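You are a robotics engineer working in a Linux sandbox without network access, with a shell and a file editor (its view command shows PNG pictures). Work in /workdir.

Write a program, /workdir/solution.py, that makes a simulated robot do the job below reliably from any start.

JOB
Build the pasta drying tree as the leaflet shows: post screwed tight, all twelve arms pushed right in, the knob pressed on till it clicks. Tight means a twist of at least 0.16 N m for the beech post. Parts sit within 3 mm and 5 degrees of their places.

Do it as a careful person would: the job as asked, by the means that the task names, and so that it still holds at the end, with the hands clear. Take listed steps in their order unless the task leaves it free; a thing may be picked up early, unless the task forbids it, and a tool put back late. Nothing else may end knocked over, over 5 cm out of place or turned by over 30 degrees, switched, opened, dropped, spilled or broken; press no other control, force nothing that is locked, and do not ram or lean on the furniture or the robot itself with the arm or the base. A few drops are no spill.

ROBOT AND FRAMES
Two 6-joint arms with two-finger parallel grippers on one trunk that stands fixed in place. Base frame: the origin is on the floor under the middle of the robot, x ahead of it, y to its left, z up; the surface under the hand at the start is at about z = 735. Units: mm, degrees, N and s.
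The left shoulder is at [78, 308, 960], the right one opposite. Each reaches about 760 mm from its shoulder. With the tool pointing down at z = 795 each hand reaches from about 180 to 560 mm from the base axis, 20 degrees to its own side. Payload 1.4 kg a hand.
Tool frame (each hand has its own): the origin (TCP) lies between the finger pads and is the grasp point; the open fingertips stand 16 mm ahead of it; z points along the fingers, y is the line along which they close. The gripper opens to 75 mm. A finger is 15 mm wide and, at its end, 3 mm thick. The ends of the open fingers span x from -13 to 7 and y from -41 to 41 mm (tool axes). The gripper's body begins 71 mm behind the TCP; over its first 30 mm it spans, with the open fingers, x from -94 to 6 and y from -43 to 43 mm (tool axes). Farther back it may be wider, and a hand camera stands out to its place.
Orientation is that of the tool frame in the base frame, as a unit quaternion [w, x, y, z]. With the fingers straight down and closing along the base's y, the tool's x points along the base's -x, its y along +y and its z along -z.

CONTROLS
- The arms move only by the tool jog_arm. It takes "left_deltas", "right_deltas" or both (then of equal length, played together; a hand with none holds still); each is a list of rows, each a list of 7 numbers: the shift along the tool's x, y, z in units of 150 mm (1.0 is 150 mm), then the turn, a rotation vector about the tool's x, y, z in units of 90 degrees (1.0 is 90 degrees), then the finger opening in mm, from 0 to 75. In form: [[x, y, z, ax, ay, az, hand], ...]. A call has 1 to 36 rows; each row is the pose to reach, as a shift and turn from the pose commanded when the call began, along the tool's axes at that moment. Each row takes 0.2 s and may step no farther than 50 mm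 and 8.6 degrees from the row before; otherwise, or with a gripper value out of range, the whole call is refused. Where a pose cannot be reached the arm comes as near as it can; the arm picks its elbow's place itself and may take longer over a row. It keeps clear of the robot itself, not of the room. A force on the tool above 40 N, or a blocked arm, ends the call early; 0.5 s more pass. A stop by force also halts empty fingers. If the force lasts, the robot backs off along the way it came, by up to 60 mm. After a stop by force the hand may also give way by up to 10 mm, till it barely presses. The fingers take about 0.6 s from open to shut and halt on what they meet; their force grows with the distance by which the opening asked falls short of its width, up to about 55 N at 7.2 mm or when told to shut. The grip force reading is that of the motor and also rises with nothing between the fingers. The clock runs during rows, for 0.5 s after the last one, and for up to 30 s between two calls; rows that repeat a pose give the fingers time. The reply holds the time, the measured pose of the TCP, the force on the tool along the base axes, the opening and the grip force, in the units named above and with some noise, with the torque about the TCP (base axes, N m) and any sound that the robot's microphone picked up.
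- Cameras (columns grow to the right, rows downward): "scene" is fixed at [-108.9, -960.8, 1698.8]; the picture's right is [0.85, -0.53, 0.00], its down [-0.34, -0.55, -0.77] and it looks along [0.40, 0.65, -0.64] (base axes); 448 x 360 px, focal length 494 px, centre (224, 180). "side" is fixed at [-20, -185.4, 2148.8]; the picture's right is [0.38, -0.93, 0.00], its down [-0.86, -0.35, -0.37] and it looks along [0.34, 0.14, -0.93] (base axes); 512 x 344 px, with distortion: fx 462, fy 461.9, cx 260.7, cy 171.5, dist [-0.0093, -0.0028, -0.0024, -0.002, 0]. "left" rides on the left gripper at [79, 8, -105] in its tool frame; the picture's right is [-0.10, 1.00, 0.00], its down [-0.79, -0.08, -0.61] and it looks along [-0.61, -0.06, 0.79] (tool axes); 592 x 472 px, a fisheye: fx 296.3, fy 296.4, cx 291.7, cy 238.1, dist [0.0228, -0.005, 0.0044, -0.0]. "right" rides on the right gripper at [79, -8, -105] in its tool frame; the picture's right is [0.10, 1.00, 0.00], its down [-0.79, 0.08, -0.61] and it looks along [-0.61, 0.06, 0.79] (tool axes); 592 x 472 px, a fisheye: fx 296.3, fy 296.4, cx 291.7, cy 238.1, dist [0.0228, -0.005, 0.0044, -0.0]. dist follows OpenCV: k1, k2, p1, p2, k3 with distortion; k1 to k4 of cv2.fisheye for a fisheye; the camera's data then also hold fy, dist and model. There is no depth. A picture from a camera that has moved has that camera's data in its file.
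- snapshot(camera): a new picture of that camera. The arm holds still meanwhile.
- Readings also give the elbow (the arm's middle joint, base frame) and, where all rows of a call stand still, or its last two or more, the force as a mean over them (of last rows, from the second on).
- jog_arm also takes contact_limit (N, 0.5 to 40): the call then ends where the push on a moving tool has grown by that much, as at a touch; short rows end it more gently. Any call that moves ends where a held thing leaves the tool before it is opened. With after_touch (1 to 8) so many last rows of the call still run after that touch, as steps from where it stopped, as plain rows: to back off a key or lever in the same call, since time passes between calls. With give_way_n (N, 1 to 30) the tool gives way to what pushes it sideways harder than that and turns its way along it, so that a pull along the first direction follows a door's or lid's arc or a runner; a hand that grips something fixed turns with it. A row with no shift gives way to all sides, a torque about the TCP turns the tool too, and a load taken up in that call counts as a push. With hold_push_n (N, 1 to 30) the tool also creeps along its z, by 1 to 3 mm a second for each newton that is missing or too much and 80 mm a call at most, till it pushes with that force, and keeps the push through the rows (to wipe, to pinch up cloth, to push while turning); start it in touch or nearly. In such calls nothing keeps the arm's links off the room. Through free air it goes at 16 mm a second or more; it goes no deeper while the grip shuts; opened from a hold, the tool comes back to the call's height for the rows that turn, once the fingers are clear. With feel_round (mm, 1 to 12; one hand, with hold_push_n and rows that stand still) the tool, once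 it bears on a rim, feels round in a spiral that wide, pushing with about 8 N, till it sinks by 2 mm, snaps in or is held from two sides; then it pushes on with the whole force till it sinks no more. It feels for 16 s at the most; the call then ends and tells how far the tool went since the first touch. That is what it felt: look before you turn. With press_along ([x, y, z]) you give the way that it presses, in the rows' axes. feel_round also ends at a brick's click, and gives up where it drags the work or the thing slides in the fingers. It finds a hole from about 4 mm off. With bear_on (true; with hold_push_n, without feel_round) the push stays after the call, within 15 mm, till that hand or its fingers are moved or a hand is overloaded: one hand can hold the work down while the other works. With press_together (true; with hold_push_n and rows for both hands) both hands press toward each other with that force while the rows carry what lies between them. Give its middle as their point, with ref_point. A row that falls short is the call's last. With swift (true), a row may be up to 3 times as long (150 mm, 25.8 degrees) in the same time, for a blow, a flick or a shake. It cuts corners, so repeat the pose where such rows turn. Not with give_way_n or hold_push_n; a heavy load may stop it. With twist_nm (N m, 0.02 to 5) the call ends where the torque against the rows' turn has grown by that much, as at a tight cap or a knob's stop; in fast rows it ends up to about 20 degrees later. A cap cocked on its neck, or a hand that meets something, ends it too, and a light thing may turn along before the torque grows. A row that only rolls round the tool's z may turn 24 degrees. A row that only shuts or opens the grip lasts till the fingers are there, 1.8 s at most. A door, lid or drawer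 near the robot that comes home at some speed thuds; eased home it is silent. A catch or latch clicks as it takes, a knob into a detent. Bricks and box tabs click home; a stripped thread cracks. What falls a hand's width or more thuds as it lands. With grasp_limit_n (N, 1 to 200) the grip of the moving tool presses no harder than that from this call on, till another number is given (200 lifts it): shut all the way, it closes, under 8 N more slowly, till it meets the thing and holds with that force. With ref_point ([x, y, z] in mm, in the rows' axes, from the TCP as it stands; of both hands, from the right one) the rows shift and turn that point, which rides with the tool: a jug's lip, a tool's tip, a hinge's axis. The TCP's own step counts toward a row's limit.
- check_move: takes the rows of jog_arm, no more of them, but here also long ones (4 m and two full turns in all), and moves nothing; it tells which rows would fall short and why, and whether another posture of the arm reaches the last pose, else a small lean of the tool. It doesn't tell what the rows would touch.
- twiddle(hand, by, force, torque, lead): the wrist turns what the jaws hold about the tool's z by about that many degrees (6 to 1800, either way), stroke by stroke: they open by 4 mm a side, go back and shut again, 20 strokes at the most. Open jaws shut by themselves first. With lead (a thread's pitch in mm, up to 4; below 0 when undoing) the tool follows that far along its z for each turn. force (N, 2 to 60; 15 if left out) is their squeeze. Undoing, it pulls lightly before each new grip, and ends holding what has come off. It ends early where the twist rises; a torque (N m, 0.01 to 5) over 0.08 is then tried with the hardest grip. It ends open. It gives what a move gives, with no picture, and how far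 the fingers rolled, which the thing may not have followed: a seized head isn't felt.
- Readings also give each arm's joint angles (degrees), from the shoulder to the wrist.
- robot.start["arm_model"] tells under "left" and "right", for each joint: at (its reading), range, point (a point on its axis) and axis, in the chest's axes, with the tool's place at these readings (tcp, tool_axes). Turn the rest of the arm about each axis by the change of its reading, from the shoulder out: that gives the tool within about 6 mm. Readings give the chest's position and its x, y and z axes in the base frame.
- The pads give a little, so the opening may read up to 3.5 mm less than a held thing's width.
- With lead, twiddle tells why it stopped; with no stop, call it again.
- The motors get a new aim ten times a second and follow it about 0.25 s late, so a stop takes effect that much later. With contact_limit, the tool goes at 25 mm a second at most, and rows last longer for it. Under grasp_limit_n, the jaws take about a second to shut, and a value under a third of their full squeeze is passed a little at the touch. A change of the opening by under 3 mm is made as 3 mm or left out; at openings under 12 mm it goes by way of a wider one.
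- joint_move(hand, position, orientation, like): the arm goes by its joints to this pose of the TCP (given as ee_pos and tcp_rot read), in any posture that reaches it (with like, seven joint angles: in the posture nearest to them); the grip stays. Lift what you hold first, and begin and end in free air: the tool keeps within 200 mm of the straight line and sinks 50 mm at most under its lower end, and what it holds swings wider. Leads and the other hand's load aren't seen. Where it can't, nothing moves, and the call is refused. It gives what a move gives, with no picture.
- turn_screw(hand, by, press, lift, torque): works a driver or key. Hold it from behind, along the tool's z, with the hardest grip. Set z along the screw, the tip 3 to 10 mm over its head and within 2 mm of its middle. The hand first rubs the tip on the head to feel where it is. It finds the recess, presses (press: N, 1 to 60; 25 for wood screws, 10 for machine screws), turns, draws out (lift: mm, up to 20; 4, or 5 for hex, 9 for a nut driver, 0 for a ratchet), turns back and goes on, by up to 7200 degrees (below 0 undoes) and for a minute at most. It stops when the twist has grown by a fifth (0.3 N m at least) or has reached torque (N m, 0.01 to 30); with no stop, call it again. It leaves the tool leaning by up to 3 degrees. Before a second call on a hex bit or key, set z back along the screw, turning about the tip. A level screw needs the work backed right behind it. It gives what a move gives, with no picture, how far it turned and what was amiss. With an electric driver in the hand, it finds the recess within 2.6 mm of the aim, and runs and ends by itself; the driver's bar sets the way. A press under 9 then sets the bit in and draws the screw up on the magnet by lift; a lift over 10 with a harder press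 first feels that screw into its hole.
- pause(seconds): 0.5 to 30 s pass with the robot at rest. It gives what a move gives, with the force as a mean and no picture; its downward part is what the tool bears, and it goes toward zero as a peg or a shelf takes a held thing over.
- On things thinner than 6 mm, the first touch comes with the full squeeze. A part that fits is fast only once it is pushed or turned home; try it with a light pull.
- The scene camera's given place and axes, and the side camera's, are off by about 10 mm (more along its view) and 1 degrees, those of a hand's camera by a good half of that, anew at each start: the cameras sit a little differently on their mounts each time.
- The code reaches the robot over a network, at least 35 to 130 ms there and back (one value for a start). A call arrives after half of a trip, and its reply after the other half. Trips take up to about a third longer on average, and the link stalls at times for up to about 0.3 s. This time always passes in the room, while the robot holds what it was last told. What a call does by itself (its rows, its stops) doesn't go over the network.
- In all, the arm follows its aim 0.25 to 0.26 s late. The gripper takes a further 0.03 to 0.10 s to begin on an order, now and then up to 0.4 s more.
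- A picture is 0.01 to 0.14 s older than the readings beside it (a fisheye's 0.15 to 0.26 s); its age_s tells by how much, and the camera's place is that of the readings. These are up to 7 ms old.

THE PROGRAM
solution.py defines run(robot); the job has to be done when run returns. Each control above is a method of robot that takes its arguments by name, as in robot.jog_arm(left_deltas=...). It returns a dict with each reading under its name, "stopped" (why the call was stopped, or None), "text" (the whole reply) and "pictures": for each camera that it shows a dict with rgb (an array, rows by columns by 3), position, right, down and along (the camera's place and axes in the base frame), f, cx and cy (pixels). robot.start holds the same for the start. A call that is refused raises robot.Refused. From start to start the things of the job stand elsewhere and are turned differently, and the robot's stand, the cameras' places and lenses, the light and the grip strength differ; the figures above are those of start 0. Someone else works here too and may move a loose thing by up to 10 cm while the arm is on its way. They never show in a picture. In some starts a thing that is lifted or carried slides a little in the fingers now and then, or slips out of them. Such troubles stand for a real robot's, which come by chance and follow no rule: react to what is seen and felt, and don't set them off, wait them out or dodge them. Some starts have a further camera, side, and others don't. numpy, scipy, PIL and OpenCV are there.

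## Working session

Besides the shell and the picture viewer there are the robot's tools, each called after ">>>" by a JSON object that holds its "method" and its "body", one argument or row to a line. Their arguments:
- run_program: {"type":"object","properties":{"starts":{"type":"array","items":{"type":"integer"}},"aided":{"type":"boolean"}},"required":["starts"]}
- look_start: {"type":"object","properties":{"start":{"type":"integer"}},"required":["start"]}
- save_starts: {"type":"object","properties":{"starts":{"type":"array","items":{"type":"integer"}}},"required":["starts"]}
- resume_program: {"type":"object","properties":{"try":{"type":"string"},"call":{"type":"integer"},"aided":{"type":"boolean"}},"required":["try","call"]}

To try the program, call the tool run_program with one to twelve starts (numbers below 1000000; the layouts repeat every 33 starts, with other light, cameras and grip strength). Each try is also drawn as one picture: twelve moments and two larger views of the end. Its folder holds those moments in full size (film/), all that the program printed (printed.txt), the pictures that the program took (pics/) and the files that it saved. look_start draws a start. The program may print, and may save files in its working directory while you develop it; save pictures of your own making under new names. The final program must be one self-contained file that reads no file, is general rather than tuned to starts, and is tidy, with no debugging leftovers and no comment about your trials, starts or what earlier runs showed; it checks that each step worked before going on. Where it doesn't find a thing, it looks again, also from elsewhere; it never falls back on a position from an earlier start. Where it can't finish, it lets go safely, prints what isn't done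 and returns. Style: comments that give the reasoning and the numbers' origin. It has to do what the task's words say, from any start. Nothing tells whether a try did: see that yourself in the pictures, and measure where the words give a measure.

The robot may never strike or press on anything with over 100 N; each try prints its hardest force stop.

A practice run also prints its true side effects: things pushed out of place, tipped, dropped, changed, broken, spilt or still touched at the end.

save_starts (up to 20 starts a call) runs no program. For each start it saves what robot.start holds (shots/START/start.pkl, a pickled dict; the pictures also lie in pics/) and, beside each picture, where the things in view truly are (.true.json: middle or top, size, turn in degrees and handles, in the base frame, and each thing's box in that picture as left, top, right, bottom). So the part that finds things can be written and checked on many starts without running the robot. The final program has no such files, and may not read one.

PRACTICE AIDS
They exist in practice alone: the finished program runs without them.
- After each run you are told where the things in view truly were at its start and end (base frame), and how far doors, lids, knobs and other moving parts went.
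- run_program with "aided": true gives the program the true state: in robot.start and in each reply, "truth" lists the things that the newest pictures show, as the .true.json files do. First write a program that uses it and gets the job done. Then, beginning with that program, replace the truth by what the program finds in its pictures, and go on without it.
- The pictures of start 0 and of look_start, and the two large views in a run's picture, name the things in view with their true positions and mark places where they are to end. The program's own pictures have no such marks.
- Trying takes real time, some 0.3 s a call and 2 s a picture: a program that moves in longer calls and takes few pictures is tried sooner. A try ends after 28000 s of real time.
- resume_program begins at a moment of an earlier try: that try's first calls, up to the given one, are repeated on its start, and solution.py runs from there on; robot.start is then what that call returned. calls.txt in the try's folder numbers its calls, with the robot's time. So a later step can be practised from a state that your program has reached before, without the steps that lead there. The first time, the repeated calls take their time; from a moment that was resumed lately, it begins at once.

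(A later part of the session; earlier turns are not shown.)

>>> {"method": "run_program", "body": {
  "starts": [100,101,102,104,106,107,109,113,115,116,117,119],
  "aided": false
}}

```text
start 100: the program ran to its end; ended at 572 s after 343 calls; force stops 0; side effects: none; picture: runs/026_start100/film.png
truly, at the start (base frame, mm): marble foot middle [568.0, -23.0, 752.0], turned 178.0 degrees; dowel arm middle [550.0, 400.0, 757.0], turned 0.0 degrees; dowel arm middle [550.0, 362.0, 757.0], turned 0.0 degrees; dowel arm middle [550.0, 324.0, 757.0], turned 0.0 degrees; dowel arm middle [550.0, 286.0, 757.0], turned 0.0 degrees; dowel arm middle [550.0, 248.0, 757.0], turned 0.0 degrees; dowel arm middle [550.0, 210.0, 757.0], turned 0.0 degrees; dowel arm middle [550.0, -210.0, 757.0], turned 0.0 degrees; dowel arm middle [550.0, -248.0, 757.0], turned 0.0 degrees; dowel arm middle [550.0, -286.0, 757.0], turned 0.0 degrees; dowel arm middle [550.0, -324.0, 757.0], turned 0.0 degrees; dowel arm middle [550.0, -362.0, 757.0], turned 0.0 degrees; dowel arm middle [550.0, -400.0, 757.0], turned 0.0 degrees; beech post middle [384.0, 99.0, 768.0], turned -45.0 degrees; red top knob middle [417.0, -95.0, 751.0], turned 121.0 degrees; arm holder middle [550.0, 305.0, 746.0], turned -90.0 degrees
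truly, at the end (base frame, mm): marble foot middle [385.0, 6.0, 752.0], turned -108.0 degrees; dowel arm middle [361.0, 82.0, 977.0], turned -72.0 degrees; dowel arm middle [405.0, 83.0, 953.0], turned -105.0 degrees; dowel arm middle [440.0, 64.0, 928.0], turned -134.0 degrees; dowel arm middle [462.0, 27.0, 904.0], turned -165.0 degrees; dowel arm middle [463.0, -11.0, 880.0], turned 167.0 degrees; dowel arm middle [445.0, -46.0, 856.0], turned 139.0 degrees; dowel arm middle [329.0, 62.0, 856.0], turned -45.0 degrees; dowel arm middle [308.0, 25.0, 880.0], turned -14.0 degrees; dowel arm middle [309.0, -16.0, 904.0], turned 16.0 degrees; dowel arm middle [332.0, -53.0, 928.0], turned 48.0 degrees; dowel arm middle [369.0, -71.0, 953.0], turned 78.0 degrees; dowel arm middle [410.0, -69.0, 977.0], turned 108.0 degrees; beech post middle [385.0, 6.0, 884.0], turned -43.0 degrees; red top knob middle [385.0, 6.0, 1022.0], turned -102.0 degrees; post holder middle [390.0, 150.0, 746.0], turned -90.0 degrees
The tree is built.

start 101: the program ran to its end; ended at 648 s after 387 calls; force stops 0; side effects: none; picture: runs/026_start101/film.png
truly, at the start (base frame, mm): marble foot middle [415.0, -137.0, 752.0], turned -5.0 degrees; dowel arm middle [554.0, 330.0, 757.0], turned -13.0 degrees; dowel arm middle [545.0, 293.0, 757.0], turned -13.0 degrees; dowel arm middle [537.0, 256.0, 757.0], turned -13.0 degrees; dowel arm middle [528.0, 219.0, 757.0], turned -13.0 degrees; dowel arm middle [519.0, 182.0, 757.0], turned -13.0 degrees; dowel arm middle [512.0, 144.0, 757.0], turned -14.0 degrees; dowel arm middle [390.0, -299.0, 757.0], turned 14.0 degrees; dowel arm middle [399.0, -336.0, 757.0], turned 14.0 degrees; dowel arm middle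 [409.0, -373.0, 757.0], turned 14.0 degrees; dowel arm middle [418.0, -410.0, 757.0], turned 14.0 degrees; dowel arm middle [427.0, -447.0, 757.0], turned 14.0 degrees; dowel arm middle [436.0, -484.0, 757.0], turned 14.0 degrees; beech post middle [422.0, 88.0, 757.0], turned -170.0 degrees; red top knob middle [246.0, -135.0, 757.0], turned -82.0 degrees; arm holder middle [413.0, -391.0, 746.0], turned -76.0 degrees
truly, at the end (base frame, mm): marble foot middle [394.0, -40.0, 752.0], turned 58.0 degrees; dowel arm middle [366.0, 34.0, 977.0], turned -70.0 degrees; dowel arm middle [410.0, 37.0, 953.0], turned -102.0 degrees; dowel arm middle [447.0, 18.0, 928.0], turned -133.0 degrees; dowel arm middle [469.0, -15.0, 904.0], turned -162.0 degrees; dowel arm middle [472.0, -55.0, 880.0], turned 170.0 degrees; dowel arm middle [456.0, -90.0, 856.0], turned 142.0 degrees; dowel arm middle [331.0, 9.0, 856.0], turned -38.0 degrees; dowel arm middle [315.0, -27.0, 880.0], turned -9.0 degrees; dowel arm middle [320.0, -70.0, 904.0], turned 22.0 degrees; dowel arm middle [344.0, -102.0, 928.0], turned 51.0 degrees; dowel arm middle [380.0, -118.0, 953.0], turned 80.0 degrees; dowel arm middle [421.0, -115.0, 977.0], turned 111.0 degrees; beech post middle [394.0, -40.0, 884.0], turned -40.0 degrees; red top knob middle [394.0, -40.0, 1022.0], turned -107.0 degrees; arm holder middle [413.0, -390.0, 746.0], turned -76.0 degrees
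Trouble: the knob is not where it was.
The tree is built.

start 102: the program ran to its end; ended at 761 s after 479 calls; force stops 0; side effects: none; picture: runs/026_start102/film.png
truly, at the start (base frame, mm): marble foot middle [465.0, -10.0, 752.0], turned -140.0 degrees; dowel arm middle [556.0, 458.0, 757.0], turned -24.0 degrees; dowel arm middle [541.0, 423.0, 757.0], turned -24.0 degrees; dowel arm middle [525.0, 388.0, 757.0], turned -24.0 degrees; dowel arm middle [510.0, 353.0, 757.0], turned -24.0 degrees; dowel arm middle [494.0, 319.0, 757.0], turned -24.0 degrees; dowel arm middle [479.0, 284.0, 757.0], turned -24.0 degrees; dowel arm middle [346.0, -201.0, 757.0], turned -10.0 degrees; dowel arm middle [339.0, -239.0, 757.0], turned -10.0 degrees; dowel arm middle [333.0, -276.0, 757.0], turned -10.0 degrees; dowel arm middle [326.0, -314.0, 757.0], turned -10.0 degrees; dowel arm middle [319.0, -351.0, 757.0], turned -10.0 degrees; dowel arm middle [313.0, -388.0, 757.0], turned -10.0 degrees; beech post middle [336.0, 72.0, 757.0], turned 96.0 degrees; red top knob middle [259.0, -54.0, 751.0], turned -123.0 degrees; arm holder middle [329.0, -295.0, 746.0], turned -100.0 degrees
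truly, at the end (base frame, mm): marble foot middle [399.0, 18.0, 752.0], turned -30.0 degrees; dowel arm middle [375.0, 93.0, 977.0], turned -72.0 degrees; dowel arm middle [419.0, 95.0, 952.0], turned -105.0 degrees; dowel arm middle [455.0, 75.0, 928.0], turned -135.0 degrees; dowel arm middle [476.0, 41.0, 904.0], turned -164.0 degrees; dowel arm middle [477.0, 2.0, 880.0], turned 168.0 degrees; dowel arm middle [460.0, -33.0, 856.0], turned 140.0 degrees; dowel arm middle [339.0, 70.0, 856.0], turned 140.0 degrees; dowel arm middle [322.0, 35.0, 880.0], turned 168.0 degrees; dowel arm middle [323.0, -6.0, 904.0], turned -162.0 degrees; dowel arm middle [345.0, -40.0, 928.0], turned -133.0 degrees; dowel arm middle [382.0, -60.0, 953.0], turned -103.0 degrees; dowel arm middle [423.0, -58.0, 977.0], turned -73.0 degrees; beech post middle [399.0, 18.0, 884.0], turned 138.0 degrees; red top knob middle [399.0, 18.0, 1022.0], turned -177.0 degrees; arm holder middle [329.0, -296.0, 746.0], turned -100.0 degrees
The tree is built.

start 104: the program ran to its end; ended at 633 s after 398 calls; force stops 0; side effects: none; picture: runs/026_start104/film.png
truly, at the start (base frame, mm): marble foot middle [428.0, 3.0, 752.0], turned 0.0 degrees; dowel arm middle [599.0, 465.0, 757.0], turned -13.0 degrees; dowel arm middle [590.0, 428.0, 757.0], turned -13.0 degrees; dowel arm middle [582.0, 391.0, 757.0], turned -13.0 degrees; dowel arm middle [573.0, 354.0, 757.0], turned -13.0 degrees; dowel arm middle [564.0, 317.0, 757.0], turned -13.0 degrees; dowel arm middle [555.0, 280.0, 757.0], turned -13.0 degrees; dowel arm middle [329.0, -178.0, 757.0], turned 17.0 degrees; dowel arm middle [340.0, -215.0, 757.0], turned 17.0 degrees; dowel arm middle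 [352.0, -251.0, 757.0], turned 17.0 degrees; dowel arm middle [363.0, -287.0, 757.0], turned 17.0 degrees; dowel arm middle [374.0, -324.0, 757.0], turned 17.0 degrees; dowel arm middle [385.0, -360.0, 757.0], turned 17.0 degrees; beech post middle [309.0, 168.0, 872.0], turned -103.0 degrees; red top knob middle [281.0, -80.0, 757.0], turned -117.0 degrees; arm holder middle [357.0, -269.0, 746.0], turned -73.0 degrees
truly, at the end (base frame, mm): marble foot middle [392.0, 67.0, 752.0], turned 84.0 degrees; dowel arm middle [369.0, 143.0, 977.0], turned -73.0 degrees; dowel arm middle [413.0, 143.0, 952.0], turned -106.0 degrees; dowel arm middle [448.0, 123.0, 928.0], turned -135.0 degrees; dowel arm middle [469.0, 87.0, 904.0], turned -165.0 degrees; dowel arm middle [470.0, 49.0, 880.0], turned 167.0 degrees; dowel arm middle [452.0, 14.0, 856.0], turned 139.0 degrees; dowel arm middle [338.0, 9.0, 928.0], turned -133.0 degrees; dowel arm middle [376.0, -11.0, 952.0], turned -101.0 degrees; dowel arm middle [415.0, -9.0, 977.0], turned 107.0 degrees; dowel arm middle [335.0, 123.0, 856.0], turned -45.0 degrees; dowel arm middle [315.0, 84.0, 880.0], turned -13.0 degrees; dowel arm middle [316.0, 43.0, 904.0], turned 18.0 degrees; beech post middle [392.0, 67.0, 884.0], turned -43.0 degrees; red top knob middle [392.0, 67.0, 1022.0], turned 166.0 degrees; arm holder middle [357.0, -269.0, 746.0], turned -73.0 degrees
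Trouble: the dowel slipped out of the right hand.
The tree is built.

start 106: the program ran to its end; ended at 711 s after 456 calls; force stops 0; side effects: none; picture: runs/026_start106/film.png
truly, at the start (base frame, mm): marble foot middle [479.0, 44.0, 752.0], turned 122.0 degrees; dowel arm middle [432.0, 432.0, 757.0], turned 4.0 degrees; dowel arm middle [435.0, 394.0, 757.0], turned 4.0 degrees; dowel arm middle [438.0, 356.0, 757.0], turned 4.0 degrees; dowel arm middle [441.0, 318.0, 757.0], turned 4.0 degrees; dowel arm middle [444.0, 281.0, 757.0], turned 4.0 degrees; dowel arm middle [446.0, 243.0, 757.0], turned 4.0 degrees; dowel arm middle [317.0, -244.0, 757.0], turned 7.0 degrees; dowel arm middle [321.0, -281.0, 757.0], turned 7.0 degrees; dowel arm middle [326.0, -319.0, 757.0], turned 7.0 degrees; dowel arm middle [330.0, -357.0, 757.0], turned 7.0 degrees; dowel arm middle [334.0, -395.0, 757.0], turned 7.0 degrees; dowel arm middle [339.0, -432.0, 757.0], turned 7.0 degrees; beech post middle [304.0, 78.0, 757.0], turned -71.0 degrees; red top knob middle [320.0, -165.0, 751.0], turned 153.0 degrees; arm holder middle [328.0, -338.0, 746.0], turned -83.0 degrees
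truly, at the end (base frame, mm): marble foot middle [396.0, 9.0, 752.0], turned 139.0 degrees; dowel arm middle [370.0, 85.0, 976.0], turned -71.0 degrees; dowel arm middle [416.0, 86.0, 952.0], turned -105.0 degrees; dowel arm middle [451.0, 66.0, 928.0], turned -135.0 degrees; dowel arm middle [472.0, 31.0, 904.0], turned -165.0 degrees; dowel arm middle [473.0, -8.0, 880.0], turned 167.0 degrees; dowel arm middle [455.0, -43.0, 856.0], turned 139.0 degrees; dowel arm middle [337.0, 63.0, 856.0], turned 138.0 degrees; dowel arm middle [318.0, 27.0, 880.0], turned 167.0 degrees; dowel arm middle [320.0, -15.0, 904.0], turned -163.0 degrees; dowel arm middle [341.0, -49.0, 928.0], turned -133.0 degrees; dowel arm middle [378.0, -68.0, 953.0], turned -103.0 degrees; dowel arm middle [418.0, -67.0, 977.0], turned -74.0 degrees; beech post middle [396.0, 9.0, 884.0], turned 137.0 degrees; red top knob middle [396.0, 9.0, 1022.0], turned 160.0 degrees; arm holder middle [328.0, -337.0, 746.0], turned -83.0 degrees
The tree is built.

start 107: the program ran to its end; ended at 649 s after 395 calls; force stops 0; side effects: none; picture: runs/026_start107/film.png
truly, at the start (base frame, mm): marble foot middle [281.0, 75.0, 752.0], turned 84.0 degrees; dowel arm middle [406.0, 536.0, 757.0], turned 1.0 degrees; dowel arm middle [407.0, 498.0, 757.0], turned 1.0 degrees; dowel arm middle [408.0, 460.0, 757.0], turned 1.0 degrees; dowel arm middle [409.0, 422.0, 757.0], turned 1.0 degrees; dowel arm middle [409.0, 384.0, 757.0], turned 1.0 degrees; dowel arm middle [425.0, 347.0, 757.0], turned 2.0 degrees; dowel arm middle [343.0, -149.0, 757.0], turned 16.0 degrees; dowel arm middle [353.0, -186.0, 757.0], turned 16.0 degrees; dowel arm middle [364.0, -222.0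, 757.0], turned 16.0 degrees; dowel arm middle [374.0, -259.0, 757.0], turned 16.0 degrees; dowel arm middle [385.0, -295.0, 757.0], turned 16.0 degrees; dowel arm middle [395.0, -332.0, 757.0], turned 16.0 degrees; beech post middle [322.0, 314.0, 757.0], turned 40.0 degrees; red top knob middle [399.0, -69.0, 751.0], turned 113.0 degrees; post holder middle [250.0, 283.0, 746.0], turned -89.0 degrees
truly, at the end (base frame, mm): marble foot middle [379.0, 97.0, 752.0], turned 75.0 degrees; dowel arm middle [356.0, 173.0, 977.0], turned -73.0 degrees; dowel arm middle [400.0, 174.0, 953.0], turned -105.0 degrees; dowel arm middle [435.0, 153.0, 928.0], turned -135.0 degrees; dowel arm middle [456.0, 119.0, 904.0], turned -165.0 degrees; dowel arm middle [457.0, 80.0, 880.0], turned 168.0 degrees; dowel arm middle [439.0, 45.0, 856.0], turned 140.0 degrees; dowel arm middle [401.0, 21.0, 976.0], turned -75.0 degrees; dowel arm middle [326.0, 39.0, 928.0], turned 48.0 degrees; dowel arm middle [323.0, 154.0, 856.0], turned -45.0 degrees; dowel arm middle [302.0, 115.0, 880.0], turned -13.0 degrees; dowel arm middle [303.0, 74.0, 904.0], turned 17.0 degrees; dowel arm middle [363.0, 20.0, 953.0], turned 78.0 degrees; beech post middle [379.0, 97.0, 884.0], turned -43.0 degrees; red top knob middle [379.0, 97.0, 1022.0], turned 49.0 degrees; arm holder middle [409.0, 441.0, 746.0], turned -89.0 degrees
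Trouble: the post's holes were not found.
The tree is built.

start 109: the program ran to its end; ended at 585 s after 370 calls; force stops 0; side effects: none; picture: runs/026_start109/film.png
truly, at the start (base frame, mm): marble foot middle [599.0, 165.0, 752.0], turned -52.0 degrees; dowel arm middle [556.0, 533.0, 757.0], turned -10.0 degrees; dowel arm middle [549.0, 496.0, 757.0], turned -10.0 degrees; dowel arm middle [543.0, 458.0, 757.0], turned -10.0 degrees; dowel arm middle [537.0, 421.0, 757.0], turned -10.0 degrees; dowel arm middle [531.0, 383.0, 757.0], turned -10.0 degrees; dowel arm middle [526.0, 346.0, 757.0], turned -10.0 degrees; dowel arm middle [493.0, -47.0, 757.0], turned 3.0 degrees; dowel arm middle [496.0, -85.0, 757.0], turned 3.0 degrees; dowel arm middle [498.0, -123.0, 757.0], turned 3.0 degrees; dowel arm middle [500.0, -161.0, 757.0], turned 3.0 degrees; dowel arm middle [502.0, -199.0, 757.0], turned 3.0 degrees; dowel arm middle [505.0, -237.0, 757.0], turned 3.0 degrees; beech post middle [435.0, 298.0, 757.0], turned 6.0 degrees; red top knob middle [349.0, 34.0, 751.0], turned -126.0 degrees; post holder middle [357.0, 313.0, 746.0], turned -100.0 degrees
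truly, at the end (base frame, mm): marble foot middle [373.0, 100.0, 752.0], turned 77.0 degrees; dowel arm middle [349.0, 176.0, 977.0], turned -72.0 degrees; dowel arm middle [393.0, 177.0, 953.0], turned -105.0 degrees; dowel arm middle [428.0, 157.0, 928.0], turned -135.0 degrees; dowel arm middle [449.0, 123.0, 904.0], turned -164.0 degrees; dowel arm middle [450.0, 85.0, 880.0], turned 169.0 degrees; dowel arm middle [433.0, 48.0, 856.0], turned 139.0 degrees; dowel arm middle [396.0, 25.0, 977.0], turned 107.0 degrees; dowel arm middle [313.0, 153.0, 857.0], turned -41.0 degrees; dowel arm middle [295.0, 118.0, 880.0], turned -12.0 degrees; dowel arm middle [297.0, 77.0, 904.0], turned 18.0 degrees; dowel arm middle [318.0, 43.0, 928.0], turned 47.0 degrees; dowel arm middle [355.0, 23.0, 953.0], turned 77.0 degrees; beech post middle [373.0, 100.0, 884.0], turned -43.0 degrees; red top knob middle [373.0, 100.0, 1022.0], turned 136.0 degrees; post holder middle [357.0, 313.0, 746.0], turned -100.0 degrees
Trouble: the post's holes were not found.
The tree is built.

start 113: the program ran to its end; ended at 828 s after 511 calls; force stops 0; side effects: none; picture: runs/026_start113/film.png
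truly, at the start (base frame, mm): marble foot middle [498.0, 97.0, 752.0], turned -5.0 degrees; dowel arm middle [404.0, 411.0, 757.0], turned -2.0 degrees; dowel arm middle [402.0, 373.0, 757.0], turned -2.0 degrees; dowel arm middle [401.0, 335.0, 757.0], turned -2.0 degrees; dowel arm middle [399.0, 297.0, 757.0], turned -2.0 degrees; dowel arm middle [398.0, 259.0, 757.0], turned -2.0 degrees; dowel arm middle [396.0, 221.0, 757.0], turned -2.0 degrees; dowel arm middle [307.0, -146.0, 757.0], turned -16.0 degrees; dowel arm middle [297.0, -182.0, 757.0], turned -16.0 degrees; dowel arm middle [286.0, -219.0, 757.0], turned -16.0 degrees; dowel arm middle [275.0, -255.0, 757.0], turned -16.0 degrees; dowel arm middle [265.0, -292.0, 757.0], turned -16.0 degrees; dowel arm middle [254.0, -328.0, 757.0], turned -16.0 degrees; beech post middle [296.0, 181.0, 757.0], turned -165.0 degrees; red top knob middle [211.0, -65.0, 751.0], turned -44.0 degrees; post holder middle [234.0, 168.0, 746.0], turned -92.0 degrees
truly, at the end (base frame, mm): marble foot middle [395.0, 39.0, 752.0], turned 134.0 degrees; dowel arm middle [373.0, 115.0, 977.0], turned -73.0 degrees; dowel arm middle [415.0, 116.0, 953.0], turned -105.0 degrees; dowel arm middle [452.0, 95.0, 928.0], turned -136.0 degrees; dowel arm middle [472.0, 60.0, 904.0], turned -165.0 degrees; dowel arm middle [473.0, 21.0, 880.0], turned 167.0 degrees; dowel arm middle [455.0, -13.0, 856.0], turned 139.0 degrees; dowel arm middle [341.0, -19.0, 928.0], turned -134.0 degrees; dowel arm middle [335.0, 92.0, 857.0], turned 139.0 degrees; dowel arm middle [318.0, 56.0, 880.0], turned 167.0 degrees; dowel arm middle [319.0, 15.0, 904.0], turned -163.0 degrees; dowel arm middle [377.0, -38.0, 953.0], turned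 -103.0 degrees; dowel arm middle [419.0, -37.0, 977.0], turned -72.0 degrees; beech post middle [395.0, 39.0, 884.0], turned -43.0 degrees; red top knob middle [395.0, 39.0, 1022.0], turned 172.0 degrees; arm holder middle [400.0, 318.0, 746.0], turned -93.0 degrees
Trouble: the right hand missed the foot.
Trouble: no clear way for the right arm.
The tree is built.

start 115: the program ran to its end; ended at 663 s after 391 calls; force stops 2, the hardest at 43 N; side effects: pt arm1 on the floor; pt arm2 on the floor; pt arm4 on the floor; pt arm7 on the floor; pt arm9 on the floor; picture: runs/026_start115/film.png
truly, at the start (base frame, mm): marble foot middle [476.0, -109.0, 752.0], turned 7.0 degrees; dowel arm middle [529.0, 294.0, 757.0], turned -23.0 degrees; dowel arm middle [514.0, 259.0, 757.0], turned -23.0 degrees; dowel arm middle [499.0, 224.0, 757.0], turned -23.0 degrees; dowel arm middle [485.0, 189.0, 757.0], turned -23.0 degrees; dowel arm middle [470.0, 154.0, 757.0], turned -23.0 degrees; dowel arm middle [456.0, 119.0, 757.0], turned -23.0 degrees; dowel arm middle [398.0, -345.0, 757.0], turned -10.0 degrees; dowel arm middle [391.0, -382.0, 757.0], turned -10.0 degrees; dowel arm middle [385.0, -420.0, 757.0], turned -10.0 degrees; dowel arm middle [379.0, -457.0, 757.0], turned -10.0 degrees; dowel arm middle [373.0, -495.0, 757.0], turned -10.0 degrees; dowel arm middle [366.0, -532.0, 757.0], turned -10.0 degrees; beech post middle [337.0, 103.0, 767.0], turned -5.0 degrees; red top knob middle [465.0, -245.0, 751.0], turned 109.0 degrees; arm holder middle [382.0, -438.0, 746.0], turned -100.0 degrees
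truly, at the end (base frame, mm): marble foot middle [308.0, 413.0, 752.0], turned -179.0 degrees; dowel arm middle [-784.0, 1552.0, 6.0], turned 180.0 degrees; dowel arm middle [-96.0, 934.0, 6.0], turned 37.0 degrees; dowel arm middle [239.0, 455.0, 928.0], turned -31.0 degrees; dowel arm middle [-1210.0, 1260.0, 6.0], turned 80.0 degrees; dowel arm middle [310.0, 494.0, 880.0], turned -91.0 degrees; dowel arm middle [350.0, 483.0, 856.0], turned -121.0 degrees; dowel arm middle [-71.0, 615.0, 6.0], turned -132.0 degrees; dowel arm middle [302.0, 333.0, 880.0], turned 86.0 degrees; dowel arm middle [139.0, 526.0, 6.0], turned -55.0 degrees; dowel arm middle [375.0, 364.0, 927.0], turned 143.0 degrees; dowel arm middle [396.0, 398.0, 943.0], turned 168.0 degrees; dowel arm middle [449.0, -150.0, 741.0], turned 60.0 degrees; beech post middle [308.0, 413.0, 884.0], turned 57.0 degrees; red top knob middle [517.0, -280.0, 757.0], turned -132.0 degrees; arm holder middle [382.0, -438.0, 746.0], turned -100.0 degrees
Trouble: the knob is not where it was.
Trouble: the arm sits badly in the left hand.
Trouble: an arm was stopped on its way.
Trouble: the dowel slipped out of the left hand.
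Trouble: the dowel is not where it was.
Trouble: the dowel is not where it was.
Trouble: the dowel is not where it was.
Not done: 2 arms are not in; the arms were not looked over; the knob is not on.

start 116: the program ran to its end; ended at 574 s after 356 calls; force stops 0; side effects: none; picture: runs/026_start116/film.png
truly, at the start (base frame, mm): marble foot middle [527.0, 117.0, 752.0], turned 2.0 degrees; dowel arm middle [523.0, 444.0, 757.0], turned 26.0 degrees; dowel arm middle [539.0, 410.0, 757.0], turned 26.0 degrees; dowel arm middle [556.0, 376.0, 757.0], turned 26.0 degrees; dowel arm middle [573.0, 342.0, 757.0], turned 26.0 degrees; dowel arm middle [590.0, 307.0, 757.0], turned 26.0 degrees; dowel arm middle [606.0, 273.0, 757.0], turned 26.0 degrees; dowel arm middle [445.0, -206.0, 757.0], turned 33.0 degrees; dowel arm middle [466.0, -238.0, 757.0], turned 33.0 degrees; dowel arm middle [487.0, -269.0, 757.0], turned 33.0 degrees; dowel arm middle [508.0, -301.0, 757.0], turned 33.0 degrees; dowel arm middle [529.0, -333.0, 757.0], turned 33.0 degrees; dowel arm middle [550.0, -365.0, 757.0], turned 33.0 degrees; beech post middle [351.0, 216.0, 872.0], turned -109.0 degrees; red top knob middle [437.0, -91.0, 751.0], turned 116.0 degrees; post holder middle [351.0, 216.0, 746.0], turned -109.0 degrees
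truly, at the end (base frame, mm): marble foot middle [386.0, 27.0, 752.0], turned 67.0 degrees; dowel arm middle [361.0, 103.0, 977.0], turned -72.0 degrees; dowel arm middle [404.0, 104.0, 953.0], turned -104.0 degrees; dowel arm middle [441.0, 84.0, 928.0], turned -135.0 degrees; dowel arm middle [462.0, 50.0, 904.0], turned -164.0 degrees; dowel arm middle [463.0, 11.0, 880.0], turned 168.0 degrees; dowel arm middle [446.0, -24.0, 856.0], turned 140.0 degrees; dowel arm middle [328.0, 82.0, 856.0], turned -44.0 degrees; dowel arm middle [308.0, 44.0, 880.0], turned -12.0 degrees; dowel arm middle [310.0, 3.0, 904.0], turned 18.0 degrees; dowel arm middle [332.0, -31.0, 928.0], turned 47.0 degrees; dowel arm middle [368.0, -50.0, 953.0], turned 77.0 degrees; dowel arm middle [410.0, -48.0, 977.0], turned 108.0 degrees; beech post middle [386.0, 27.0, 884.0], turned -42.0 degrees; red top knob middle [386.0, 27.0, 1022.0], turned 1.0 degrees; post holder middle [349.0, 212.0, 746.0], turned -109.0 degrees
The tree is built.

start 117: the program ran to its end; ended at 682 s after 430 calls; force stops 0; side effects: none; picture: runs/026_start117/film.png
truly, at the start (base frame, mm): marble foot middle [535.0, -108.0, 752.0], turned -167.0 degrees; dowel arm middle [401.0, 361.0, 757.0], turned -1.0 degrees; dowel arm middle [400.0, 323.0, 757.0], turned -1.0 degrees; dowel arm middle [399.0, 285.0, 757.0], turned -1.0 degrees; dowel arm middle [398.0, 247.0, 757.0], turned -1.0 degrees; dowel arm middle [397.0, 209.0, 757.0], turned -1.0 degrees; dowel arm middle [396.0, 171.0, 757.0], turned -1.0 degrees; dowel arm middle [508.0, -285.0, 757.0], turned -24.0 degrees; dowel arm middle [493.0, -320.0, 757.0], turned -24.0 degrees; dowel arm middle [477.0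, -355.0, 757.0], turned -24.0 degrees; dowel arm middle [462.0, -390.0, 757.0], turned -24.0 degrees; dowel arm middle [447.0, -424.0, 757.0], turned -24.0 degrees; dowel arm middle [431.0, -459.0, 757.0], turned -24.0 degrees; beech post middle [385.0, 66.0, 872.0], turned -86.0 degrees; red top knob middle [320.0, -114.0, 751.0], turned 173.0 degrees; post holder middle [385.0, 66.0, 746.0], turned -86.0 degrees
truly, at the end (base frame, mm): marble foot middle [382.0, -52.0, 752.0], turned -92.0 degrees; dowel arm middle [358.0, 23.0, 977.0], turned -73.0 degrees; dowel arm middle [401.0, 25.0, 953.0], turned -104.0 degrees; dowel arm middle [437.0, 5.0, 928.0], turned -134.0 degrees; dowel arm middle [459.0, -30.0, 904.0], turned -164.0 degrees; dowel arm middle [460.0, -69.0, 880.0], turned 168.0 degrees; dowel arm middle [442.0, -104.0, 856.0], turned 140.0 degrees; dowel arm middle [321.0, -1.0, 856.0], turned -40.0 degrees; dowel arm middle [304.0, -36.0, 880.0], turned -12.0 degrees; dowel arm middle [306.0, -77.0, 904.0], turned 18.0 degrees; dowel arm middle [328.0, -111.0, 928.0], turned 47.0 degrees; dowel arm middle [367.0, -130.0, 952.0], turned 79.0 degrees; dowel arm middle [406.0, -128.0, 977.0], turned 108.0 degrees; beech post middle [382.0, -52.0, 884.0], turned -42.0 degrees; red top knob middle [382.0, -52.0, 1022.0], turned -19.0 degrees; arm holder middle [470.0, -371.0, 746.0], turned -114.0 degrees
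Trouble: the knob slipped out of the left hand.
Trouble: the knob slipped out of the right hand.
Trouble: the post is not where it was.
The tree is built.

start 119: the program ran to its end; ended at 746 s after 449 calls; force stops 0; side effects: none; picture: runs/026_start119/film.png
truly, at the start (base frame, mm): marble foot middle [330.0, 113.0, 752.0], turned -102.0 degrees; dowel arm middle [540.0, 483.0, 757.0], turned -14.0 degrees; dowel arm middle [531.0, 447.0, 757.0], turned -14.0 degrees; dowel arm middle [521.0, 410.0, 757.0], turned -14.0 degrees; dowel arm middle [512.0, 373.0, 757.0], turned -14.0 degrees; dowel arm middle [503.0, 336.0, 757.0], turned -14.0 degrees; dowel arm middle [494.0, 299.0, 757.0], turned -14.0 degrees; dowel arm middle [351.0, -194.0, 757.0], turned 35.0 degrees; dowel arm middle [373.0, -225.0, 757.0], turned 35.0 degrees; dowel arm middle [395.0, -256.0, 757.0], turned 35.0 degrees; dowel arm middle [417.0, -287.0, 757.0], turned 35.0 degrees; dowel arm middle [439.0, -318.0, 757.0], turned 35.0 degrees; dowel arm middle [461.0, -349.0, 757.0], turned 35.0 degrees; beech post middle [391.0, 229.0, 757.0], turned -75.0 degrees; red top knob middle [334.0, -88.0, 751.0], turned -166.0 degrees; post holder middle [322.0, 285.0, 746.0], turned -103.0 degrees
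truly, at the end (base frame, mm): marble foot middle [388.0, 78.0, 752.0], turned -92.0 degrees; dowel arm middle [409.0, 154.0, 953.0], turned -105.0 degrees; dowel arm middle [445.0, 134.0, 928.0], turned -136.0 degrees; dowel arm middle [465.0, 98.0, 904.0], turned -166.0 degrees; dowel arm middle [465.0, 60.0, 880.0], turned 167.0 degrees; dowel arm middle [363.0, 153.0, 977.0], turned 109.0 degrees; dowel arm middle [448.0, 25.0, 856.0], turned 139.0 degrees; dowel arm middle [331.0, 134.0, 856.0], turned -45.0 degrees; dowel arm middle [311.0, 97.0, 880.0], turned -14.0 degrees; dowel arm middle [312.0, 55.0, 904.0], turned 17.0 degrees; dowel arm middle [335.0, 19.0, 928.0], turned 48.0 degrees; dowel arm middle [371.0, 1.0, 953.0], turned 78.0 degrees; dowel arm middle [411.0, 2.0, 977.0], turned 107.0 degrees; beech post middle [388.0, 78.0, 884.0], turned 137.0 degrees; red top knob middle [388.0, 78.0, 1022.0], turned 121.0 degrees; post holder middle [321.0, 286.0, 746.0], turned -103.0 degrees
Trouble: the post slipped out of the left hand.
Trouble: the knob is not where it was.
Trouble: the dowel slipped out of the left hand.
The tree is built.
```

```bash
cd /workdir; ls runs/026_start115 runs/026_start115/film | head -30; ls runs/026_start115/pics | wc -l; tail -75 runs/026_start115/calls.txt | cut -c1-200
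```

```text
runs/026_start115:
calls.txt
film
film.png
pics
printed.txt
solution.py

runs/026_start115/film:
00_0s.png
01_34s.png
02_64s.png
03_90s.png
04_122s.png
05_159s.png
06_213s.png
07_276s.png
08_343s.png
09_426s.png
10_561s.png
11_663s.png
286
317 522.4 s jog_arm
318 524.0 s jog_arm
319 525.0 s jog_arm
320 531.2 s jog_arm
321 532.6 s jog_arm
322 534.2 s jog_arm
323 535.8 s jog_arm
324 537.0 s jog_arm
325 542.6 s jog_arm
326 544.2 s jog_arm
327 545.4 s jog_arm
328 551.7 s jog_arm
329 553.3 s jog_arm
330 554.5 s jog_arm
331 560.5 s jog_arm
332 562.7 s jog_arm
333 566.0 s jog_arm
334 566.8 s jog_arm
335 566.8 s snapshot
336 568.5 s jog_arm
337 570.7 s jog_arm
338 572.5 s jog_arm
339 574.1 s jog_arm
340 574.2 s snapshot
341 574.4 s snapshot
342 576.8 s jog_arm
343 576.9 s snapshot
344 577.0 s snapshot
345 579.7 s jog_arm
346 579.8 s snapshot
347 579.9 s snapshot
348 582.6 s jog_arm
349 582.7 s snapshot
350 582.8 s snapshot
351 597.6 s jog_arm
352 597.8 s snapshot
353 601.1 s jog_arm
354 603.7 s jog_arm
355 605.5 s jog_arm
356 605.6 s snapshot
357 605.8 s snapshot
358 608.2 s jog_arm
359 608.3 s snapshot
360 608.4 s snapshot
361 611.1 s jog_arm
362 611.2 s snapshot
363 611.3 s snapshot
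364 614.0 s jog_arm
365 614.0 s snapshot
366 614.2 s snapshot
367 621.4 s jog_arm
368 621.5 s snapshot
369 624.5 s jog_arm
370 627.3 s jog_arm
371 629.1 s jog_arm
372 629.2 s snapshot
373 629.3 s snapshot
374 632.0 s jog_arm
375 632.1 s snapshot
376 632.2 s snapshot
377 635.1 s jog_arm
378 635.2 s snapshot
379 635.3 s snapshot
380 637.9 s jog_arm
381 638.0 s snapshot
382 638.1 s snapshot
383 645.3 s jog_arm
384 647.5 s jog_arm
385 647.6 s snapshot
386 650.0 s jog_arm
387 652.9 s jog_arm
388 655.7 s jog_arm
389 657.9 s jog_arm
390 660.4 s jog_arm
391 663.0 s jog_arm
```

View /workdir/runs/026_start115/film.png

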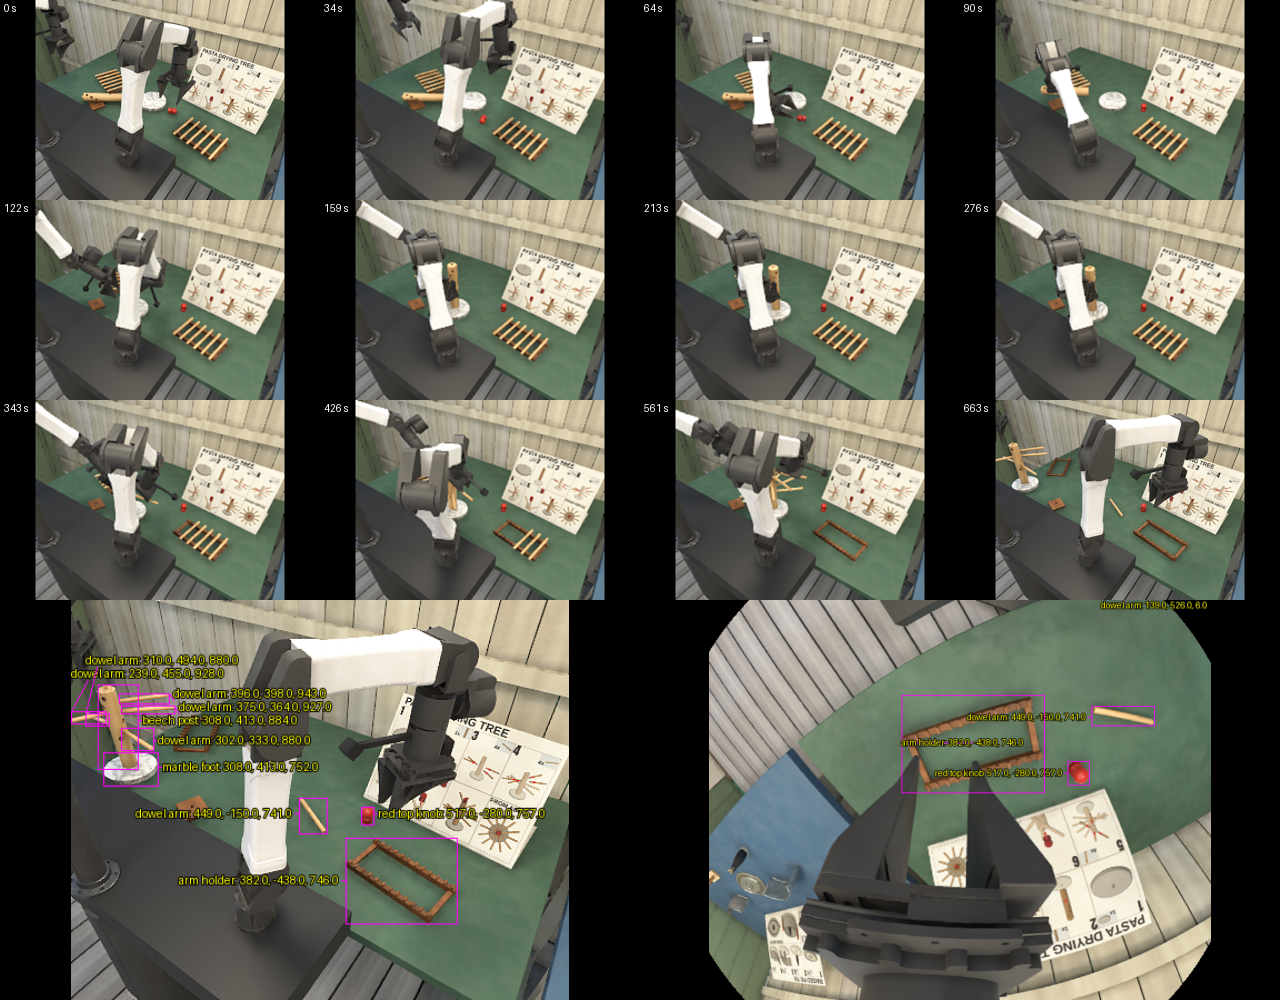

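```bash
cd /workdir && sed -n 280,335p runs/026_start115/calls.txt | awk '{printf "%s:%s:%s  ", $1,$2,substr($4,1,1)}'; echo; grep -n snapshot runs/026_start115/calls.txt | wc -l; ls runs/026_start115/pics/*.png | tail -42 | xargs -n1 basename | tr '\n' ' '; cat runs/026_start115/pics/$(ls runs/026_start115/pics | grep json | tail -1) | head -c 600
```

```text
280:477.8:j  281:478.8:j  282:479.8:j  283:480.8:j  284:482.6:j  285:484.2:j  286:485.6:j  287:487.2:j  288:488.4:j  289:492.2:j  290:493.8:j  291:495.0:j  292:497.6:j  293:497.7:s  294:497.8:s  295:500.8:j  296:500.9:s  297:501.1:s  298:503.2:j  299:504.2:j  300:505.4:j  301:507.0:j  302:507.1:s  303:507.2:s  304:510.2:j  305:510.3:s  306:510.4:s  307:512.4:j  308:512.4:s  309:512.6:s  310:513.9:j  311:515.0:j  312:516.0:j  313:517.0:j  314:518.0:j  315:519.0:j  316:520.8:j  317:522.4:j  318:524.0:j  319:525.0:j  320:531.2:j  321:532.6:j  322:534.2:j  323:535.8:j  324:537.0:j  325:542.6:j  326:544.2:j  327:545.4:j  328:551.7:j  329:553.3:j  330:554.5:j  331:560.5:j  332:562.7:j  333:566.0:j  334:566.8:j  335:566.8:s  
139
315_left.png 316_right.png 318_left.png 319_right.png 333_left.png 334_right.png 337_left.png 338_right.png 343_left.png 344_right.png 346_left.png 347_right.png 349_left.png 350_right.png 378_left.png 383_left.png 384_right.png 386_left.png 387_right.png 389_left.png 390_right.png 392_left.png 393_right.png 396_left.png 400_left.png 401_right.png 403_left.png 404_right.png 406_left.png 407_right.png 409_left.png 410_right.png 412_left.png 417_left.png 418_right.png 420_left.png 421_right.png 423_left.png 424_right.png 426_left.png 427_right.png 430_left.png {"position": [252.0, 571.1, 928.9], "right": [-0.5888, -0.8081, 0.0174], "down": [-0.6575, 0.4914, 0.5713], "along": [-0.4702, 0.3249, -0.8206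], "f": 296.3, "cx": 291.7, "cy": 238.1, "fy": 296.4, "dist": [0.0228, -0.005, 0.0044, -0.0], "model": "fisheye", "age_s": 0.219}
```

```bash
cd /workdir/runs/026_start115 && python3 - <<'E'
from PIL import Image
N=['343_left','344_right','346_left','347_right','349_left','350_right','378_left','383_left','384_right']
W,H=480,383
m=Image.new('RGB',(3*W,3*H))
for i,n in enumerate(N): m.paste(Image.open(f'pics/{n}.png').convert('RGB').resize((W,H)),(i%3*W,i//3*H))
m.save('/workdir/v/m.png')
E
```

```text
(no output)
```

View /workdir/v/m.png

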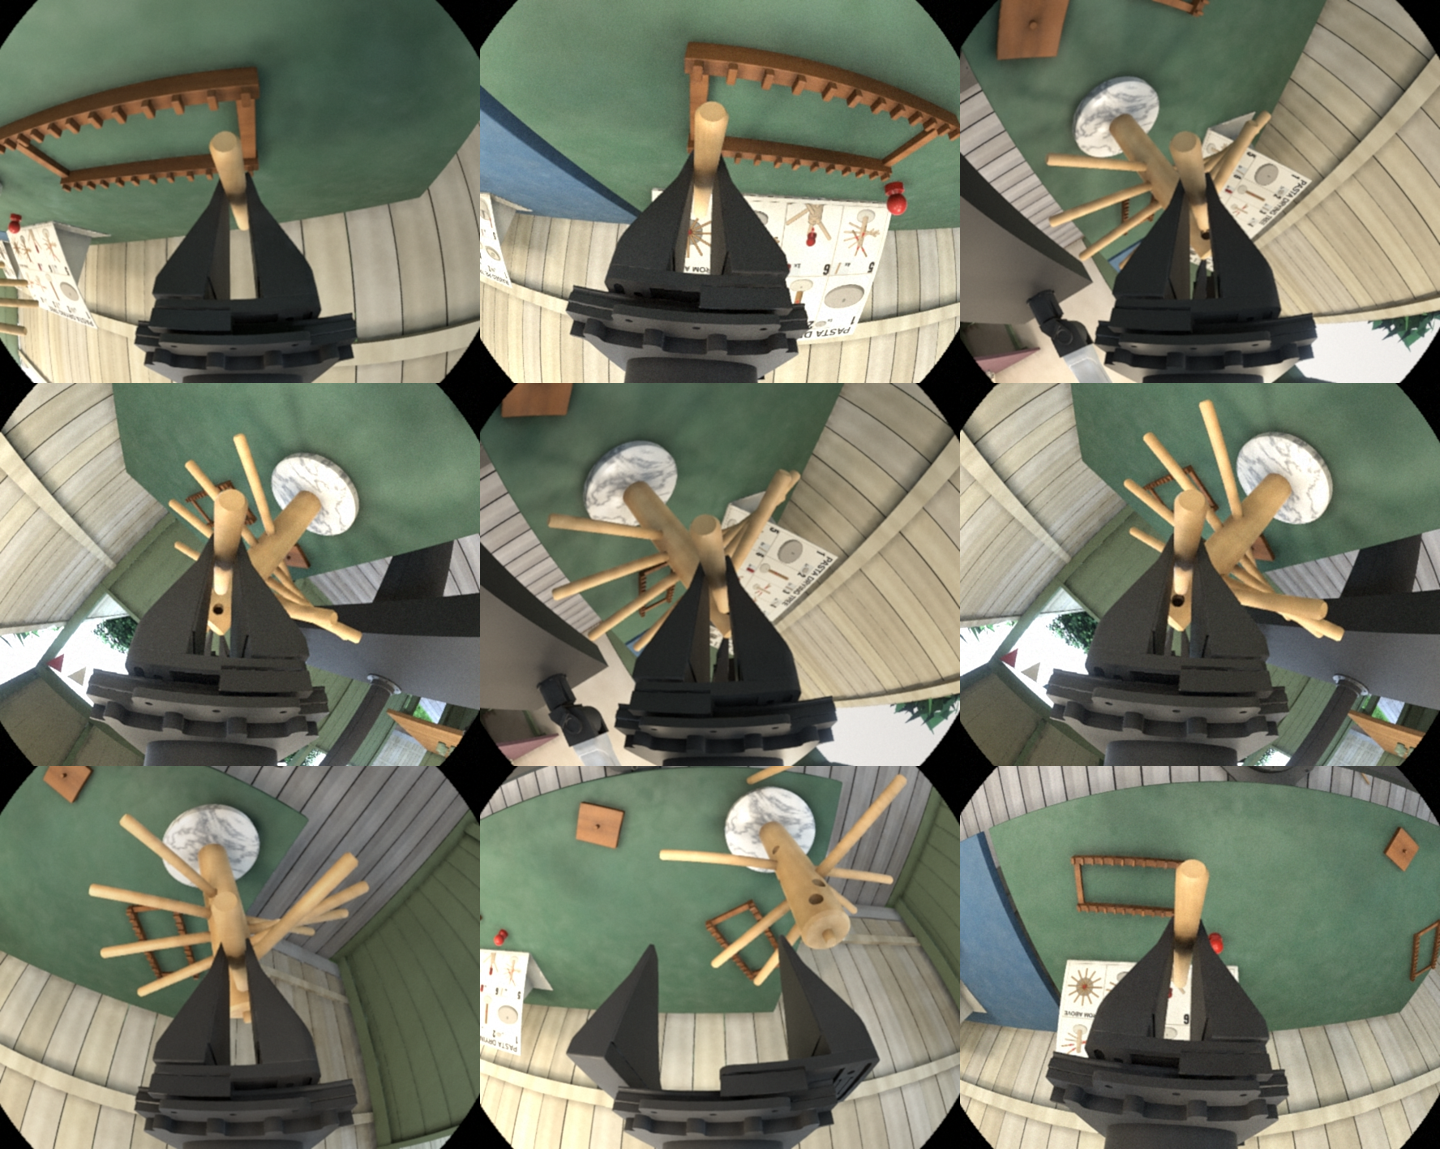

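View /workdir/runs/026_start115/film/10_561s.png

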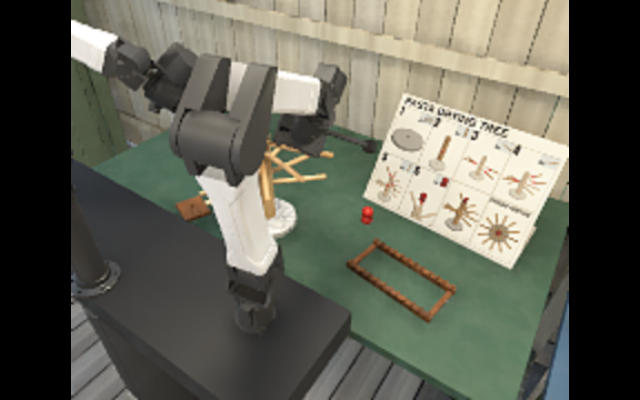

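```bash
cd /workdir && cat > endstate.py <<'E'
"""endstate.py file: lines 'start postx posty knobx knoby knobz  x y z ...' as copied from run_program's reply"""
import sys,numpy as np
for l in open(sys.argv[1]):
    v=np.array(l.split(),float); D=v[6:].reshape(-1,3); r=np.hypot(*(D[:,:2]-v[1:3]).T); lv=np.round((D[:,2]-856)/24)
    print(int(v[0]),'arms',len(D),'two a level',all((lv==k).sum()==2 for k in range(6)),'r %.1f..%.1f'%(r.min(),r.max()),'dz',abs(D[:,2]-856-24*lv).max(),'knob off',np.hypot(*(v[3:5]-v[1:3])),v[5])
E
cat > e026.txt <<'E'
100 385 6 385 6 1022 361 82 977 405 83 953 440 64 928 462 27 904 463 -11 880 445 -46 856 329 62 856 308 25 880 309 -16 904 332 -53 928 369 -71 953 410 -69 977
101 394 -40 394 -40 1022 366 34 977 410 37 953 447 18 928 469 -15 904 472 -55 880 456 -90 856 331 9 856 315 -27 880 320 -70 904 344 -102 928 380 -118 953 421 -115 977
102 399 18 399 18 1022 375 93 977 419 95 952 455 75 928 476 41 904 477 2 880 460 -33 856 339 70 856 322 35 880 323 -6 904 345 -40 928 382 -60 953 423 -58 977
104 392 67 392 67 1022 369 143 977 413 143 952 448 123 928 469 87 904 470 49 880 452 14 856 338 9 928 376 -11 952 415 -9 977 335 123 856 315 84 880 316 43 904
106 396 9 396 9 1022 370 85 976 416 86 952 451 66 928 472 31 904 473 -8 880 455 -43 856 337 63 856 318 27 880 320 -15 904 341 -49 928 378 -68 953 418 -67 977
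107 379 97 379 97 1022 356 173 977 400 174 953 435 153 928 456 119 904 457 80 880 439 45 856 401 21 976 326 39 928 323 154 856 302 115 880 303 74 904 363 20 953
109 373 100 373 100 1022 349 176 977 393 177 953 428 157 928 449 123 904 450 85 880 433 48 856 396 25 977 313 153 857 295 118 880 297 77 904 318 43 928 355 23 953
113 395 39 395 39 1022 373 115 977 415 116 953 452 95 928 472 60 904 473 21 880 455 -13 856 341 -19 928 335 92 857 318 56 880 319 15 904 377 -38 953 419 -37 977
116 386 27 386 27 1022 361 103 977 404 104 953 441 84 928 462 50 904 463 11 880 446 -24 856 328 82 856 308 44 880 310 3 904 332 -31 928 368 -50 953 410 -48 977
117 382 -52 382 -52 1022 358 23 977 401 25 953 437 5 928 459 -30 904 460 -69 880 442 -104 856 321 -1 856 304 -36 880 306 -77 904 328 -111 928 367 -130 952 406 -128 977
119 388 78 388 78 1022 409 154 953 445 134 928 465 98 904 465 60 880 363 153 977 448 25 856 331 134 856 311 97 880 312 55 904 335 19 928 371 1 953 411 2 977
E
python3 endstate.py e026.txt; python3 build.py
```

```text
100 arms 12 two a level True r 78.6..79.9 dz 1.0 knob off 0.0 1022.0
101 arms 12 two a level True r 78.6..80.1 dz 1.0 knob off 0.0 1022.0
102 arms 12 two a level True r 78.7..80.4 dz 1.0 knob off 0.0 1022.0
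104 arms 12 two a level True r 78.8..80.1 dz 1.0 knob off 0.0 1022.0
106 arms 12 two a level True r 78.6..80.3 dz 1.0 knob off 0.0 1022.0
107 arms 12 two a level True r 78.6..80.1 dz 1.0 knob off 0.0 1022.0
109 arms 12 two a level True r 78.4..80.1 dz 1.0 knob off 0.0 1022.0
113 arms 12 two a level True r 78.9..80.1 dz 1.0 knob off 0.0 1022.0
116 arms 12 two a level True r 78.6..80.0 dz 1.0 knob off 0.0 1022.0
117 arms 12 two a level True r 78.7..80.1 dz 1.0 knob off 0.0 1022.0
119 arms 12 two a level True r 78.8..80.1 dz 1.0 knob off 0.0 1022.0
```

>>> {"method": "run_program", "body": {
  "starts": [115],
  "aided": true
}}

```text
start 115: the program ran to its end; ended at 607 s after 366 calls; force stops 0; side effects: none; picture: runs/027_start115/film.png
truly, at the start (base frame, mm): marble foot middle [476.0, -109.0, 752.0], turned 7.0 degrees; dowel arm middle [529.0, 294.0, 757.0], turned -23.0 degrees; dowel arm middle [514.0, 259.0, 757.0], turned -23.0 degrees; dowel arm middle [499.0, 224.0, 757.0], turned -23.0 degrees; dowel arm middle [485.0, 189.0, 757.0], turned -23.0 degrees; dowel arm middle [470.0, 154.0, 757.0], turned -23.0 degrees; dowel arm middle [456.0, 119.0, 757.0], turned -23.0 degrees; dowel arm middle [398.0, -345.0, 757.0], turned -10.0 degrees; dowel arm middle [391.0, -382.0, 757.0], turned -10.0 degrees; dowel arm middle [385.0, -420.0, 757.0], turned -10.0 degrees; dowel arm middle [379.0, -457.0, 757.0], turned -10.0 degrees; dowel arm middle [373.0, -495.0, 757.0], turned -10.0 degrees; dowel arm middle [366.0, -532.0, 757.0], turned -10.0 degrees; beech post middle [337.0, 103.0, 767.0], turned -5.0 degrees; red top knob middle [465.0, -245.0, 751.0], turned 109.0 degrees; arm holder middle [382.0, -438.0, 746.0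], turned -100.0 degrees
truly, at the end (base frame, mm): marble foot middle [371.0, -66.0, 752.0], turned 66.0 degrees; dowel arm middle [348.0, 10.0, 977.0], turned -73.0 degrees; dowel arm middle [392.0, 11.0, 952.0], turned -105.0 degrees; dowel arm middle [427.0, -10.0, 928.0], turned -135.0 degrees; dowel arm middle [448.0, -45.0, 904.0], turned -165.0 degrees; dowel arm middle [449.0, -83.0, 880.0], turned 168.0 degrees; dowel arm middle [431.0, -118.0, 856.0], turned 139.0 degrees; dowel arm middle [314.0, -11.0, 856.0], turned -44.0 degrees; dowel arm middle [294.0, -47.0, 880.0], turned -14.0 degrees; dowel arm middle [295.0, -89.0, 904.0], turned 17.0 degrees; dowel arm middle [316.0, -124.0, 928.0], turned 46.0 degrees; dowel arm middle [353.0, -143.0, 953.0], turned 77.0 degrees; dowel arm middle [393.0, -142.0, 977.0], turned 105.0 degrees; beech post middle [371.0, -66.0, 884.0], turned -43.0 degrees; red top knob middle [371.0, -66.0, 1022.0], turned -122.0 degrees; arm holder middle [381.0, -443.0, 746.0], turned -99.0 degrees
The tree is built.
```

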